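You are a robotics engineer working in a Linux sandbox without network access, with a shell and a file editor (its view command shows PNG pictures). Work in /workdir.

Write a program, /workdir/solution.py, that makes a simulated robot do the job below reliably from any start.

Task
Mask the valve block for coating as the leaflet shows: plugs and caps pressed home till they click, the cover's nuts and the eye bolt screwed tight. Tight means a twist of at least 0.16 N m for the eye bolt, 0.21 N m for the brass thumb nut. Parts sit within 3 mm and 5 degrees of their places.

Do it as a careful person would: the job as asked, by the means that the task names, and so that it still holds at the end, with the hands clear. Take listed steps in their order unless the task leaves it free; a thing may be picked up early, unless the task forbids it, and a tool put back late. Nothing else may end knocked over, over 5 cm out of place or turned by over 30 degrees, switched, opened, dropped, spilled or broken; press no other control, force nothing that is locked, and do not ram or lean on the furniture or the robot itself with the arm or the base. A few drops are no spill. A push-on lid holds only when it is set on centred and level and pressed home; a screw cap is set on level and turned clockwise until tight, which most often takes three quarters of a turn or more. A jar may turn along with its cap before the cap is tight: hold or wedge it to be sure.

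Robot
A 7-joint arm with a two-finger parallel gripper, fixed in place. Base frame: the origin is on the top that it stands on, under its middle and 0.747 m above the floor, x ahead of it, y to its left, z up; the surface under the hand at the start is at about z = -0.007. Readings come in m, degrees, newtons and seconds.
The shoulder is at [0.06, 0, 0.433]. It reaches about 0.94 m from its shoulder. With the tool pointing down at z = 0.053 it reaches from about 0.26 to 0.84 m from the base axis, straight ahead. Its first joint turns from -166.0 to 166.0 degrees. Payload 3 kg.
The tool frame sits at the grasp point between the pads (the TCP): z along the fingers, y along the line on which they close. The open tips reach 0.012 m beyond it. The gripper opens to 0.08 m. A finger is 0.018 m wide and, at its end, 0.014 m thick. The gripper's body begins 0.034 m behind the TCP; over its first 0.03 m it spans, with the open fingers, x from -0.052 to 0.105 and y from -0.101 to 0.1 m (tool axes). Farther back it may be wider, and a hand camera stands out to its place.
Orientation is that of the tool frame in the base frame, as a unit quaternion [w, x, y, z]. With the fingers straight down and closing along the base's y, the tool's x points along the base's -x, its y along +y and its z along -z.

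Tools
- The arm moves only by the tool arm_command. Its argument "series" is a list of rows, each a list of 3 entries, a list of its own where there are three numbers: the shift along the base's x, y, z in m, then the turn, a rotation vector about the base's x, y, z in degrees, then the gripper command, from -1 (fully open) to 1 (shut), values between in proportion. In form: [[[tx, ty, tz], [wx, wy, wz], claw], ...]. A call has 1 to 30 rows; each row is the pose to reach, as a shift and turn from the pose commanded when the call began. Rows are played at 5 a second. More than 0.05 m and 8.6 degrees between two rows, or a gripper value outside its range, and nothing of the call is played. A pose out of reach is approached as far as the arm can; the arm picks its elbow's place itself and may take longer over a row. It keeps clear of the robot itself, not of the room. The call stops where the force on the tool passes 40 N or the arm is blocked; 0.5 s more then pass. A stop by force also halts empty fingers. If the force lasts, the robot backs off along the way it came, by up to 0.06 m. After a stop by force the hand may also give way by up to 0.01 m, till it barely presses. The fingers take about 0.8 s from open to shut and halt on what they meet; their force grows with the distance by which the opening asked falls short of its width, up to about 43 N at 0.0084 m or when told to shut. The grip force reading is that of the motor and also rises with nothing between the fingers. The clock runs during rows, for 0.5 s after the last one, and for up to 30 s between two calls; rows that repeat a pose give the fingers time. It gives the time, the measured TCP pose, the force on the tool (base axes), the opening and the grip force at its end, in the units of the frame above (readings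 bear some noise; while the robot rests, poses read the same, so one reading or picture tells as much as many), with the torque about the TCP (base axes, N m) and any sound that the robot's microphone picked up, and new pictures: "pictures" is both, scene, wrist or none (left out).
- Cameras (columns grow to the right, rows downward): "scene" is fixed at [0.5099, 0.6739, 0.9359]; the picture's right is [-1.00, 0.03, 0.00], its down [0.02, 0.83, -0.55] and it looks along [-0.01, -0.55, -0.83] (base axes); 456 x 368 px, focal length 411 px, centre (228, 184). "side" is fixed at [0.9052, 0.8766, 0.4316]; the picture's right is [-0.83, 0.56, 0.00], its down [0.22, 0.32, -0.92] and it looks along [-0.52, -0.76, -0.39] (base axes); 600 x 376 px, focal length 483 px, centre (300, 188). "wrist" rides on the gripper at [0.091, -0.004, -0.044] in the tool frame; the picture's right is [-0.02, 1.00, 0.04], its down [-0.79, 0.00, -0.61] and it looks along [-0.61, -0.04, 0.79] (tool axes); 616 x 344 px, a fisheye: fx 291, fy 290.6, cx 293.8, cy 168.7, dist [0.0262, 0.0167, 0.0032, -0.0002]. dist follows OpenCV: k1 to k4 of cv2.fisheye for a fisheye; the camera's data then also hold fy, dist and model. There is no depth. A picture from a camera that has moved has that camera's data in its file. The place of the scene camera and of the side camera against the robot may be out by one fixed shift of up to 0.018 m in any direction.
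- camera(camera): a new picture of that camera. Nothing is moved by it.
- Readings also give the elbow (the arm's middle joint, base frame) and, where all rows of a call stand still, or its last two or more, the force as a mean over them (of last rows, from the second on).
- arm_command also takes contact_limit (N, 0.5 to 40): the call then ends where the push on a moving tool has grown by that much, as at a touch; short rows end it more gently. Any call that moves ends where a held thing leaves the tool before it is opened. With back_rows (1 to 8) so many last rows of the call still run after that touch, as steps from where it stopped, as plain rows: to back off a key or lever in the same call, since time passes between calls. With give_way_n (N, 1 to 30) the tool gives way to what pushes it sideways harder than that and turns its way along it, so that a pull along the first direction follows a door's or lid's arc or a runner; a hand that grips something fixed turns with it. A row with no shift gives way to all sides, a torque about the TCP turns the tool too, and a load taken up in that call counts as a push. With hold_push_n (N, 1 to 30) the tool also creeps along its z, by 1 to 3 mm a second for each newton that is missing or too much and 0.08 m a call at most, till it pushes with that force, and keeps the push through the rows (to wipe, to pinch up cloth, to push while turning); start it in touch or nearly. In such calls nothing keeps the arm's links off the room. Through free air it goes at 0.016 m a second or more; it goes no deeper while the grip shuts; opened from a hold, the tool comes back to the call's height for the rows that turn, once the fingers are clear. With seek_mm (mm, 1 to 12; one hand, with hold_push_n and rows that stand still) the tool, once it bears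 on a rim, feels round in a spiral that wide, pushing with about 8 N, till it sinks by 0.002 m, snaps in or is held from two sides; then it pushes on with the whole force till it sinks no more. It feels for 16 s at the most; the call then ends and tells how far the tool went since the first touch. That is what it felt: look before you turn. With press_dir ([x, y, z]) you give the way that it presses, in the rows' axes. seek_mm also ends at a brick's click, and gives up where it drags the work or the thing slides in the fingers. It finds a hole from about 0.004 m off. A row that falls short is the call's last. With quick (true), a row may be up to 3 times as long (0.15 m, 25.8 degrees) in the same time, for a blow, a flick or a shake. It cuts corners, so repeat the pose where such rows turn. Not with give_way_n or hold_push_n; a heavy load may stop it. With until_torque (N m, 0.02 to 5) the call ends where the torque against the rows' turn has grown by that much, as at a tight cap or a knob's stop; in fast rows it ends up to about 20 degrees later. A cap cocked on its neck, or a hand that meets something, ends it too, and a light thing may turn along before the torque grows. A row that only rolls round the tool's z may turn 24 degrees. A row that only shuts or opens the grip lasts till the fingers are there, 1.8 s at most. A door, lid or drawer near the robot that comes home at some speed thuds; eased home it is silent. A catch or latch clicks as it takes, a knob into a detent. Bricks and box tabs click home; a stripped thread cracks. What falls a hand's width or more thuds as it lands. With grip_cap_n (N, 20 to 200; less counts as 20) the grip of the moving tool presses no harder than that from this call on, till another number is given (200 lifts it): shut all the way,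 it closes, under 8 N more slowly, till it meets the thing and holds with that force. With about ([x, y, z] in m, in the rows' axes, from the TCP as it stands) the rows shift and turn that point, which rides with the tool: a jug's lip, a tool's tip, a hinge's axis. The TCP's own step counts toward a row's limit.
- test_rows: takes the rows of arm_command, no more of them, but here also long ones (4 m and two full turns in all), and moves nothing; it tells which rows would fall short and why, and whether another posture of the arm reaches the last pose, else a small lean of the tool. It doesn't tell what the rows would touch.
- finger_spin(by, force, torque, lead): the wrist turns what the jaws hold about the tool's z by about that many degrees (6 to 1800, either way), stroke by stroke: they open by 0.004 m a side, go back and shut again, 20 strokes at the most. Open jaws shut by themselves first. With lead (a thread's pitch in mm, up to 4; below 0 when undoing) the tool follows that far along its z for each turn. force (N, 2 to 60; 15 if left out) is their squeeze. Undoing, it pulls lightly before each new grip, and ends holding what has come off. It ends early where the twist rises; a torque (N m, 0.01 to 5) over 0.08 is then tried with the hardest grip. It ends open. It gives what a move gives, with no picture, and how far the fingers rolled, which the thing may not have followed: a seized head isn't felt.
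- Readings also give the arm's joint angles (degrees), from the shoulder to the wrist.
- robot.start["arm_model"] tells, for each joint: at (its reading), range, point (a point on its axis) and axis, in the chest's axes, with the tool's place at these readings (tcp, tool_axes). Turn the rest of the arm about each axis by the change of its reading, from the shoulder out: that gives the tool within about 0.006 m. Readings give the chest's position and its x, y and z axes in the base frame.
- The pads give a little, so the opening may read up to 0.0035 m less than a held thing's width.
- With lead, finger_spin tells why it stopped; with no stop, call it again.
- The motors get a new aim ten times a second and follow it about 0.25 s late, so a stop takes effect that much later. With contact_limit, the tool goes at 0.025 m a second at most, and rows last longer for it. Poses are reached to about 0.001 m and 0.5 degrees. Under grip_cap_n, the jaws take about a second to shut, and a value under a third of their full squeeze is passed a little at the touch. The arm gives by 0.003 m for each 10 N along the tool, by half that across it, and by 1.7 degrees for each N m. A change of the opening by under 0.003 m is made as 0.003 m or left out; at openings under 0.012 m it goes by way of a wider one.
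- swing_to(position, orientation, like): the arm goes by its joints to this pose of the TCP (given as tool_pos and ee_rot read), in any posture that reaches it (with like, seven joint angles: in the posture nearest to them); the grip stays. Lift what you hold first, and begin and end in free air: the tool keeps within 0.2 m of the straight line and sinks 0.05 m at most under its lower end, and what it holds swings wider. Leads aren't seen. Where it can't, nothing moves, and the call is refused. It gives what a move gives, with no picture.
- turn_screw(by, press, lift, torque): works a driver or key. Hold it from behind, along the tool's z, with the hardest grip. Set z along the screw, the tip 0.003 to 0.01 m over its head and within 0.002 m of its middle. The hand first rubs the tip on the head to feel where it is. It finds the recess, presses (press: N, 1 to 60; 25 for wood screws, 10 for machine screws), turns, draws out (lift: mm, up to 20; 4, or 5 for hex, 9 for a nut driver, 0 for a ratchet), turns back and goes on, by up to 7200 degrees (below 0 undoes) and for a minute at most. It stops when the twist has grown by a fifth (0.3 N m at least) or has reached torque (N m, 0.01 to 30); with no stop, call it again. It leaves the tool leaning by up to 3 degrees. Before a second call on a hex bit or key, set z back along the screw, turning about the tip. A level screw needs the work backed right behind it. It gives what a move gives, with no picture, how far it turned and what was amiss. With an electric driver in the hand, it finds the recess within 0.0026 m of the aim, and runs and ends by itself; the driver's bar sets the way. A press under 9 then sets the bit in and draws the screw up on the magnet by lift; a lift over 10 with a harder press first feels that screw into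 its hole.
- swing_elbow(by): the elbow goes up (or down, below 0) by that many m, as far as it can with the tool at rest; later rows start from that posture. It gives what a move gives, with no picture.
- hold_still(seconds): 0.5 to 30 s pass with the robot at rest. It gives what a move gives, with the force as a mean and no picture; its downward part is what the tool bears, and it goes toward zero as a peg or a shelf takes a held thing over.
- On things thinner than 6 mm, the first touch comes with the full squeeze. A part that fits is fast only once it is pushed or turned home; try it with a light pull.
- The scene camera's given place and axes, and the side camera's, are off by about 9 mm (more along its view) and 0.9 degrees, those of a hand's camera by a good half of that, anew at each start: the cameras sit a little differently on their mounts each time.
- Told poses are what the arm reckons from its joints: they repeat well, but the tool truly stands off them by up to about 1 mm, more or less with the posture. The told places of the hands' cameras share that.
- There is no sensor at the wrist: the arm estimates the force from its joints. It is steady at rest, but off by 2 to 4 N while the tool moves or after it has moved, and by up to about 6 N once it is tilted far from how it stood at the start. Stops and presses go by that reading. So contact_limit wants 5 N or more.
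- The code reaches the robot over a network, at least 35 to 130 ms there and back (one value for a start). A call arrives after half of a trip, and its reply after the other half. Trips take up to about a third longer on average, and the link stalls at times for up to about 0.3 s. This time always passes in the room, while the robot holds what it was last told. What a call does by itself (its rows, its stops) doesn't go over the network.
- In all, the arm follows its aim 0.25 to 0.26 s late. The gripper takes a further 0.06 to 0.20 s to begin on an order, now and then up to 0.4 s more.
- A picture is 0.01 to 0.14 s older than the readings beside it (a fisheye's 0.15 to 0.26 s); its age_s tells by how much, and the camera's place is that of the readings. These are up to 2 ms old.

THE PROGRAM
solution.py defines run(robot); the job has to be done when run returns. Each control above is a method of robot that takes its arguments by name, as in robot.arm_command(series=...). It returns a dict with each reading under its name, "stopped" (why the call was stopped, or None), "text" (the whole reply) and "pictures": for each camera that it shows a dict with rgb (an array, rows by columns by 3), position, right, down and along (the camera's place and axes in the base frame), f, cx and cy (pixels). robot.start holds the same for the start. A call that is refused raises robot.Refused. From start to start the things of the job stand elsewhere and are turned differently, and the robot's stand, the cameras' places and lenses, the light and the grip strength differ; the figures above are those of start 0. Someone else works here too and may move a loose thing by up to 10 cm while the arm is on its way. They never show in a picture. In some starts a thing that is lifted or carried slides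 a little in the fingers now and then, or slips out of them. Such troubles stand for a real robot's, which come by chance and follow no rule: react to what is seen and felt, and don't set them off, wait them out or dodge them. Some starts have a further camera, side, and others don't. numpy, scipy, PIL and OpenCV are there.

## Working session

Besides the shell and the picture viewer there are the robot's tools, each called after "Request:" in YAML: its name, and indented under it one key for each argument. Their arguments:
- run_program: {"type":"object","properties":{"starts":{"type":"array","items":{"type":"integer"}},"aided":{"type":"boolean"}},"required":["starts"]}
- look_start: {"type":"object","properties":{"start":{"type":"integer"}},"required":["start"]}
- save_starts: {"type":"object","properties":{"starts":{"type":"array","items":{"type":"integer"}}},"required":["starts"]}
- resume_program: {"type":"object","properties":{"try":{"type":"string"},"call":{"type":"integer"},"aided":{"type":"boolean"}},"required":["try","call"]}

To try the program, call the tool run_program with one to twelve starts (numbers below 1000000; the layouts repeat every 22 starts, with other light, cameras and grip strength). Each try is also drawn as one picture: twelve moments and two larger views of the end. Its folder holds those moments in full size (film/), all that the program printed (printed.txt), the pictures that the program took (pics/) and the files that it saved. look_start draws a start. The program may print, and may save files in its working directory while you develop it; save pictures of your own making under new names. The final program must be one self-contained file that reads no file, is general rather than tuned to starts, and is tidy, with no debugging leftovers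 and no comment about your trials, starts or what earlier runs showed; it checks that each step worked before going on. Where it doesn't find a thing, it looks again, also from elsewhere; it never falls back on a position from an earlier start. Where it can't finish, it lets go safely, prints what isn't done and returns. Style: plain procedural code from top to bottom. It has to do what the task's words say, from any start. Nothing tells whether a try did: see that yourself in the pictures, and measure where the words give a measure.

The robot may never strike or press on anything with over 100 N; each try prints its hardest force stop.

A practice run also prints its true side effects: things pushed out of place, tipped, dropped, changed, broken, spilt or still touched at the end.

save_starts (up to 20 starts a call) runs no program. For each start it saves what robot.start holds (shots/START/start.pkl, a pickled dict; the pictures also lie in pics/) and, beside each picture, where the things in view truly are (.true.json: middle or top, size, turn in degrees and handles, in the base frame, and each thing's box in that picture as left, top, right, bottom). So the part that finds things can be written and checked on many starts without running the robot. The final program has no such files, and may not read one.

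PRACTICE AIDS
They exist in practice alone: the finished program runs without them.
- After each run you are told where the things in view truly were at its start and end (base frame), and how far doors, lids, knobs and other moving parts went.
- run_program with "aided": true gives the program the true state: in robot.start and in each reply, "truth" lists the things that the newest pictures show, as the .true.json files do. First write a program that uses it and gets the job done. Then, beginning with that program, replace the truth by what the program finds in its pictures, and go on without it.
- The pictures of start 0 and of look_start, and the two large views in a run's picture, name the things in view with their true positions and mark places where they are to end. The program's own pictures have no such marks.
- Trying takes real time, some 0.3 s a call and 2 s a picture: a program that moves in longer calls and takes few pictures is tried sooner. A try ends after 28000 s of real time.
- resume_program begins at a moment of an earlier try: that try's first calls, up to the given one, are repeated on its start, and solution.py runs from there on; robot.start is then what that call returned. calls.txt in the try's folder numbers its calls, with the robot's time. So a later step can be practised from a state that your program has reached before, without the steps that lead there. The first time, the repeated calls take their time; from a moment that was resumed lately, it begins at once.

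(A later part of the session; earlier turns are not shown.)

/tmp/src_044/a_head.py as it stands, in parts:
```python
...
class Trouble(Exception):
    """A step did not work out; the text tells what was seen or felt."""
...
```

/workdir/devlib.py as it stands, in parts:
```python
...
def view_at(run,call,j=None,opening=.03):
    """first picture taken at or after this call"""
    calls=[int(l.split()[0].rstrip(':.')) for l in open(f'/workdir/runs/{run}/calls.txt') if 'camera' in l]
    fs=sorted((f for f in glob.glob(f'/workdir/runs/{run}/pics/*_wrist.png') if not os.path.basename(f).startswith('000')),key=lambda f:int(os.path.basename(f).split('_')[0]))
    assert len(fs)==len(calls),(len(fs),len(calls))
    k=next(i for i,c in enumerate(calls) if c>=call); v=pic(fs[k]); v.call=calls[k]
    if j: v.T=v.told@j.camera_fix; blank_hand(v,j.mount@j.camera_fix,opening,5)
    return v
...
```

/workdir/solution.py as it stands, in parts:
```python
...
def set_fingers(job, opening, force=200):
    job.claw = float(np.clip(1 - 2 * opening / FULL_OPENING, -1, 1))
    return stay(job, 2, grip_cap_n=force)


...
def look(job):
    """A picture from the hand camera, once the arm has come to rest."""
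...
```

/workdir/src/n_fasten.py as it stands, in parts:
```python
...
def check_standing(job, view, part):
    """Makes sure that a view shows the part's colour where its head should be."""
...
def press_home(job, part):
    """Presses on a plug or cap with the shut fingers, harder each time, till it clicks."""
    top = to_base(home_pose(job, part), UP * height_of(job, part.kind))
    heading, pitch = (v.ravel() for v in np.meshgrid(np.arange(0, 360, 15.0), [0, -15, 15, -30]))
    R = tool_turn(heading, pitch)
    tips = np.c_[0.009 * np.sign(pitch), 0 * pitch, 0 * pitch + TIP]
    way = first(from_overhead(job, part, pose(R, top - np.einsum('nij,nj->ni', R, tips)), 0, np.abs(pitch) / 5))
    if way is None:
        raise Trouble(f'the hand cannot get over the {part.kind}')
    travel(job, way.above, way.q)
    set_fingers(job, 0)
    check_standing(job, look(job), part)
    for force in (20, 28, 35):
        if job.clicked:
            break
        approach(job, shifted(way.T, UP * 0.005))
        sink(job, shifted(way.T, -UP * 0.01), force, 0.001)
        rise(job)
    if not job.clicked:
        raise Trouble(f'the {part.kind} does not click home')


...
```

```bash
cd /workdir && cat src/e_moves.py src/l_find.py; grep -n "def set_fingers" -A14 src/*.py | head -30
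```

```text
# ---------------------------------------------------------------- moving and looking

def take_readings(job, reply):
    w, x, y, z = reply['ee_rot']
    job.tool = pose(Rotation.from_quat([x, y, z, w]).as_matrix(), reply['tool_pos'])
    job.q, job.opening = np.array(reply['joint angles'], float), reply['opening']
    job.squeeze, job.time = reply['gripper_force'], reply['time_s']


def call(job, control, aim=None, **arguments):
    """Works one control of the robot and takes over its readings; `aim` is the pose that it commands."""
    if job.time > job.deadline:
        raise TimeUp('the time is up')
    try:
        reply = getattr(job.robot, control)(**arguments)
    except job.robot.Refused as refusal:
        raise Trouble(f'the robot refused {control}: {refusal}') from refusal
    take_readings(job, reply)
    job.aim = job.tool if reply['stopped'] or 'hold_push_n' in arguments else job.aim if aim is None else aim
    job.clicked = job.clicked or any(word in str(reply.get('heard')) for word in ('snap', 'click'))
    return reply


def move(job, T, step=0.02, **options):
    """Takes the tool straight to a pose, with at most that step in each row."""
    shift, spin = T[:3, 3] - job.aim[:3, 3], turn_vector(T[:3, :3] @ job.aim[:3, :3].T)
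    count = min(int(max(length(shift) / step, length(spin) / 6)) + 1, 30)
    rows = [[(k / count * shift).tolist(), (k / count * spin).tolist(), job.claw] for k in range(1, count + 1)]
    return call(job, 'arm_command', T, series=rows, **options)


def approach(job, T):
    """Goes to a pose close to the work, slowly enough to stop at a touch."""
    reply = move(job, T, 0.005, contact_limit=10)
    if length(T[:3, 3] - job.tool[:3, 3]) > (0.002 if reply['stopped'] else 0.004):
        raise Trouble(f'a move ended short: {reply["stopped"] or "the hand is held back"}')


def stay(job, rows, **options):
    return call(job, 'arm_command', series=[[[0, 0, 0], [0, 0, 0], job.claw]] * rows, **options)


def set_fingers(job, opening, force=200):
    job.claw = float(np.clip(1 - 2 * opening / FULL_OPENING, -1, 1))
    return stay(job, 2, grip_cap_n=force)


def swing(job, a, b, T):
    """Takes the joints straight from posture a to posture b, which has the tool at T. It goes in
    parts where they turn far or the tool would swing wide, and in plain rows close to the stand."""
    line = np.array([arm_chain(a + share * (b - a))[0][:3, 3] for share in np.linspace(0, 1, 9)])
    wide = length(line - np.linspace(line[0], line[-1], 9)).max() > 0.14
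    reply, (x, y, z, w) = None, Rotation.from_matrix(T[:3, :3]).as_quat().tolist()
    if not wide and line[:, 2].min() > line[[0, -1], 2].min() - 0.035 and np.abs(b - a).max() < 130:
        try:
            reply = call(job, 'swing_to', T, position=T[:3, 3].tolist(), orientation=[w, x, y, z], like=b.tolist())
        except Trouble:
            if np.abs(b - a).max() < 12:
                reply = move(job, T, 0.01, contact_limit=15)
    if reply is None:
        swing(job, a, (a + b) / 2, arm_chain((a + b) / 2)[0])
        swing(job, (a + b) / 2, b, T)
    elif reply['stopped']:
        raise Trouble(f'a swing ended short: {reply["stopped"]}')


def travel(job, T, q):
    """Takes the tool through free space to a pose, in the posture q."""
    job.goal, stops = q, route(job, q)
    if stops is None:
        raise Trouble('no free way leads there')
    for stop in stops[:-1]:
        swing(job, job.q, stop, arm_chain(stop)[0])
    swing(job, job.q, q, T)


def look(job):
    """A picture from the hand camera, once the arm has come to rest."""
    call(job, 'hold_still', seconds=0.5)
    view = make_view(job.robot.camera(camera='wrist')['pictures']['wrist'])
    view.T = view.told @ job.camera_fix
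    blank_hand(view, job.mount @ job.camera_fix, job.opening, 5 if job.calibrated else 25)
    return view


def in_sight(eye, point, solids):
    line = point + unit(eye - point) * np.arange(0.012, length(eye - point), 0.006)[:, None]
    return all(box_distance(solid, line).min() > 0.004 for solid in solids)


def look_at(job, point, distance, sides=UP, facing=None):
    """Looks at a point from about that far and, as nearly as the arm can, from one of the given sides."""
    mount, solids = job.mount @ job.camera_fix, obstacles(job)
    heading, pitch, lean, row, far = (v.ravel() for v in np.meshgrid(
        np.arange(0, 360, 20.0), [-60, -40, -20, 0, 20], [-20, 0, 20], [-0.2, 0.05], [1, 1.4, 2], indexing='ij'))
    R = tool_turn(heading, pitch, lean)
    sight = np.einsum('nij,nj->ni', R @ mount[:3, :3], unit(np.c_[0 * row, row, 0 * row + 1]))
    eyes = point - sight * distance * far[:, None]
    poses = pose(R, eyes - R @ mount[:3, 3])
    astray = angle_between(-sight[:, None], np.reshape(sides, (-1, 3))).min(1)
    costs = (astray / 25) ** 2 + 3 * (far - 1) + np.abs(lean) / 150
    if facing is not None:
        costs += (wrapped(heading - facing) / 40) ** 2
    screens = [solid for solid in (job.leaflet, job.holder, *STAND) if solid]
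    for chosen in np.split(np.argsort(costs), [600]):
        for way in reachable(job, poses[chosen], costs[chosen]):
            if in_sight(eyes[chosen[way.index]], point, screens) and clearance(job, way.q, solids) > 0.02:
                travel(job, way.T, way.q)
                return look(job)
    raise Trouble('there is no place to look from')


# ---------------------------------------------------------------- finding a part

def is_good_fit(kind, score):
    return score > {'eye bolt': 0.55, 'nut': 0.62}.get(kind, 0.75)


def likeliest(job, views, kinds, near):
    """The best fit among the given kinds, with some favour for a kind's usual tilt: (overlap, pose, kind)."""
    fits = [(score, T, kind) for kind in kinds for score, T in fit_resting(job, views, kind, near)]
    return max(fits, key=lambda fit: fit[0] + 0.03 * (abs(tilt_of(fit[1]) - KINDS[fit[2]].tilts[0]) < 1))


def mouth_darkness(job, view, T, end):
    """How much darker than its rim the middle of a cap's end is."""
    light = [sample(view.log, project(view, to_base(T, job.size * circle(radius) + UP * end)))[:, :2].mean(-1)
             for radius in (0.002, 0.0055)]
    return np.median(light[1]) - np.median(light[0])


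def with_mouth_found(job, view, T):
    """A cap's pose, turned end for end if the view shows that its mouth is at the other end."""
    top = height_of(job, 'cap')
    top_is_seen = to_local(T, view.T[:3, 3])[2] > top / 2
    mouth_is_seen = mouth_darkness(job, view, T, top * top_is_seen) > 0.15
    return T @ pose(turn('y', 180), UP * top) if top_is_seen == mouth_is_seen else T


def by_its_holes(job, view, kind, T):
    """The pose of an upright nut or cover, refined by the holes in its top; None where none is seen."""
    radius, places = (0.0045, (-0.0347, 0.0347)) if kind == 'cover' else (0.0037, (0,))
    expected = [to_base(T, (0, job.size * y, height_of(job, kind))) for y in places]
    pairs = [(at, measure_hole(view, at, job.size * radius, 0.004)) for at in expected]
    pairs = np.array([pair for pair in pairs if pair[1] is not None])
    if len(pairs) == 0:
        return None
    before, after = pairs.mean(0)
    yaw = np.diff([bearing(line) for line in pairs[-1] - pairs[0]])[0]
    return pose(turn('z', yaw), after) @ pose(at=-before) @ T


def has_holes_up(kind, T):
    return kind in ('nut', 'cover') and tilt_of(T) < 20


def inspect(job, part):
    """Looks closely at a part, from above and then from one end, to learn what it is and how it lies.
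    Where that has failed twice, as with parts that touch, a rough pose has to do."""
    part.T = part.seat = None
    if part.spread > 10:
        extend_room(job, part.at)
    views = [look_at(job, part.at, 0.2 if part.kind == 'cover' else 0.15)]
    update_parts(job, views[0])
    kinds, leeway = [kind for kind in KINDS if look_alike(kind, part.kind)], 0
    if part.misses > 1 and part.trust > 2:
        kinds, leeway = [job.seats[0].kind], 0.3
    score, T, kind = likeliest(job, views, kinds, part.at)
    if is_good_fit(kind, score + 0.05) and kind != 'cover' and not (kind == 'eye bolt' and on_block(job, part.at)):
        along = unit(T[:3, 2] * [1, 1, 0] + 0.01 * part.at)
        at = middle_of(job, kind, T)
        views.append(look_at(job, at, 0.13, [UP + 1.2 * along, UP - 1.2 * along]))
        score, T, kind = likeliest(job, views, kinds, at)
    if not is_good_fit(kind, score + leeway):
        raise Trouble(f'no {part.kind} is to be made out where one was seen')
    if kind == 'cap':
        T = with_mouth_found(job, views[-1], T)
    refined = by_its_holes(job, views[0], kind, T) if has_holes_up(kind, T) else None
    part.kind, part.T, part.is_rough = kind, T if refined is None else refined, not is_good_fit(kind, score)
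    part.at, part.trust, part.misses = middle_of(job, kind, part.T), 4, 0
    part.seat = first(seat for seat in job.seats if np.allclose(seat_pose(job, seat)[:, 3], T[:, 3]))
    extend_room(job, part.at)
    if part not in job.parts:
        job.parts.append(part)


def made_out(job, part):
    """Whether a close look shows how a part lies."""
    try:
        inspect(job, part)
    except Trouble:
        part.misses += 1
    return part.T is not None


def candidates(job, kind):
    """The parts not yet fitted that may be of a kind, the most promising first."""
    parts = [part for part in job.parts if not is_fitted(job, part)
             and (part.kind == kind or (part.T is None and look_alike(part.kind, kind)))]
    return sorted(parts, key=lambda part: (part.misses // 2, not on_block(job, part.at), not part.seat,
                                           part.misses + part.failures, part.trust < 2, length(part.at - job.middle)))


def search(job, kind):
    """Looks over the bench until a further part of a kind turns up."""
    known = candidates(job, kind)
    x, y, _ = to_local(job.block, job.tool[:3, 3])
    places = [(x, y, UP, 0.3), (x, y)] + sorted(
        [(a, b) for a in (-0.3, -0.1, 0.1, 0.3, 0.5) for b in (-0.25, -0.05, 0.12)],
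        key=lambda place: np.hypot(place[0] - x, place[1] - y))
    for place in places:
        try:
            update_parts(job, overview(job, *place))
        except Trouble:
            continue
        if any(part not in known for part in candidates(job, kind)):
            return


def find_part(job, kind):
    """A part of a kind that stands in an open seat, or else a loose one, inspected."""
    for searches in range(4):
        if searches:
            for part in job.parts:
                part.T = part.T if part.seat else None
            search(job, kind)
        for _ in range(12):
            part = first(part for part in candidates(job, kind) if part.misses < 2 + searches)
            if part is None:
                break
            if ((part.seat and kind in TIGHT) or made_out(job, part)) and part.kind == kind:
                return part
    raise Trouble(f'no {kind} is to be found that can be fitted')


src/e_moves.py:43:def set_fingers(job, opening, force=200):
src/e_moves.py-44-    job.claw = float(np.clip(1 - 2 * opening / FULL_OPENING, -1, 1))
src/e_moves.py-45-    return stay(job, 2, grip_cap_n=force)
src/e_moves.py-46-
src/e_moves.py-47-
src/e_moves.py-48-def swing(job, a, b, T):
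src/e_moves.py-49-    """Takes the joints straight from posture a to posture b, which has the tool at T. It goes in
src/e_moves.py-50-    parts where they turn far or the tool would swing wide, and in plain rows close to the stand."""
src/e_moves.py-51-    line = np.array([arm_chain(a + share * (b - a))[0][:3, 3] for share in np.linspace(0, 1, 9)])
src/e_moves.py-52-    wide = length(line - np.linspace(line[0], line[-1], 9)).max() > 0.14
src/e_moves.py-53-    reply, (x, y, z, w) = None, Rotation.from_matrix(T[:3, :3]).as_quat().tolist()
src/e_moves.py-54-    if not wide and line[:, 2].min() > line[[0, -1], 2].min() - 0.035 and np.abs(b - a).max() < 130:
src/e_moves.py-55-        try:
src/e_moves.py-56-            reply = call(job, 'swing_to', T, position=T[:3, 3].tolist(), orientation=[w, x, y, z], like=b.tolist())
src/e_moves.py-57-        except Trouble:
```

```bash
cd /workdir && ls runs | tail -14; d=$(ls -d runs/*057*213* 2>/dev/null | head -1); echo $d; ls $d | head; cat $d/printed.txt | head -30; head -5 $d/calls.txt | cut -c1-250
```

```text
056_start195
056_start198
057_start202
057_start203
057_start204
057_start205
057_start206
057_start207
057_start208
057_start209
057_start210
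057_start211
057_start212
057_start213
runs/057_start213
calls.txt
film
film.png
pics
printed.txt
solution.py
Trying again, since the cap is not seen to stand in its place.
Trying again, since a move ended short: stopped in row 8: the force on the tool changed by as much as was asked; the commanded pose now lies on the row's line, as far along as the tool got.
Trying again, since a move ended short: stopped in row 9: the force on the tool changed by as much as was asked; the commanded pose now lies on the row's line, as far along as the tool got.
Trying again, since a move ended short: stopped in row 9: the force on the tool changed by as much as was asked; the commanded pose now lies on the row's line, as far along as the tool got.
Trying again, since a move ended short: stopped in row 9: the force on the tool changed by as much as was asked; the commanded pose now lies on the row's line, as far along as the tool got.
Trying again, since no cap is to be made out where one was seen.
Stopped, since no cap is to be found that can be fitted. Not fitted: cap, cap, cover, nut, nut, eye bolt.
1 1.6 s swing_to
2 2.8 s hold_still
3 2.9 s camera
4 5.0 s swing_to
5 6.1 s hold_still
```

```bash
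cd /workdir && d=runs/057_start213; ls $d/pics | wc -l; ls $d/pics | grep png | tr '\n' ' ' | sed 's/_wrist.png//g' | cut -c1-1500; cat V.py
```

```text
406
000_scene.png 000_side.png 000 003 007 010 014 017 021 024 028 031 035 038 042 045 049 052 056 061 076 081 087 1001 1004 1007 1010 1013 1016 1019 1022 1025 1028 1031 1036 1039 1042 1047 1051 1056 1061 1065 106 116 119 123 127 140 145 151 168 177 180 184 189 202 207 213 230 237 241 244 250 269 280 284 288 294 308 311 316 332 340 343 347 353 371 378 381 385 389 399 404 409 424 431 434 439 444 457 461 465 478 482 486 516 520 527 535 538 543 547 550 554 566 570 574 586 590 594 617 621 629 633 636 639 642 646 650 653 657 662 665 671 675 679 683 688 691 694 698 703 707 710 714 719 722 725 729 741 746 749 752 756 769 772 776 790 794 798 806 810 817 824 827 831 834 837 840 843 846 849 852 855 858 862 866 870 874 878 881 885 889 892 896 901 906 910 914 917 920 924 927 930 933 936 939 942 945 948 951 954 958 961 964 969 973 979 984 988 992 995 998 
# V.py run:call ...  -> v/a.png
from devlib import *
ims=[]
for a in sys.argv[1:]:
    if ':' in a: run,a=a.split(':')
    v=view_at(run,int(a)); ims.append(text(bgr(v),f'{run} {v.call}'))
tile(ims,min(len(ims),2 if len(ims)<5 else 3),scale=1 if len(ims)<5 else .75)
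```

```bash
cd /workdir && python3 - <<'EOF'
p='src/n_fasten.py'
s=open(p).read()
old="""    set_fingers(job, 0)
    check_standing(job, look(job), part)
    for force in (20, 28, 35):"""
new="""    set_fingers(job, 0)
    if job.opening > 0.004:
        job.held, part.seat = part, None
        raise Trouble(f'the {part.kind} has come away on a finger')
    check_standing(job, look(job), part)
    for force in (20, 28, 35):"""
assert s.count(old)==1
open(p,'w').write(s.replace(old,new))
EOF
grep -n "in_hand\|rest_turn" src/a_head.py src/*.py | head -8 | cut -c1-200; cat build.sh; ./build.sh src/*.py; python3 lint.py; python3 -c "import solution"; wc -l solution.py; cp solution.py good/final_c.py; rm -rf good/src058; cp -r src good/src058
```

```text
src/d_space.py:72:        load = to_base(T @ job.in_hand, np.vstack(shape(job, job.held.kind))[::3])
src/j_survey.py:7:                 held=None, in_hand=None, clicked=False, nudged=False, deadline=4200, chance=np.random.default_rng(0))
src/k_grasp.py:75:def way_to_seat(job, part, seat, in_hand, least=LEAST_GAP):
src/k_grasp.py:78:    poses = seat_pose(job, seat) @ pose(turn('z', spins)) @ inverse(in_hand)
src/k_grasp.py:177:    load = np.vstack([to_base(job.in_hand, np.vstack(shape(job, job.held.kind))), FINGER_SKIN])
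src/k_grasp.py:179:    return turns[np.argmax(turns[:, 2] @ job.in_hand[:3, 2])]
src/k_grasp.py:198:    load = to_base(job.in_hand, np.vstack(shape(job, part.kind)))
src/k_grasp.py:199:    height = 0.0005 - (np.vstack([load, finger_skin(opening)]) @ job.rest_turn[2]).min()
#!/bin/bash
# usage: build.sh files...   -> solution.py
cd /workdir; cat "$@" > solution.py
unused top ['run']
undefined top solid
undefined top _
undefined top x
undefined top y
set never read ['atol', 'contact_limit', 'default', 'endpoint', 'f_scale', 'fatol', 'grip_cap_n', 'hold_push_n', 'indexing', 'indices', 'initial_simplex', 'keepdims', 'key', 'lead', 'like', 'loss', 'maxfev', 'method', 'minlength', 'orientation', 'position', 'press_dir', 'rcond', 'return_predecessors', 'reverse', 'seconds', 'seek_mm', 'series', 'torque', 'until_torque', 'xatol']
long []
words [(2225, "print(f'While freeing the hand: {trouble}.')"), (2241, "print(f'Trying again, since {trouble}.')"), (2252, "print(f'Looking over the bench again, since {trouble}.')"), (2270, 'print(f\'Stopped, since {trouble}. Not fitted: {", ".join(seat.kind for seat in job.seats) '), (2277, "print(f'The hand stays where it is, since {trouble}.')")]
2277 solution.py
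```

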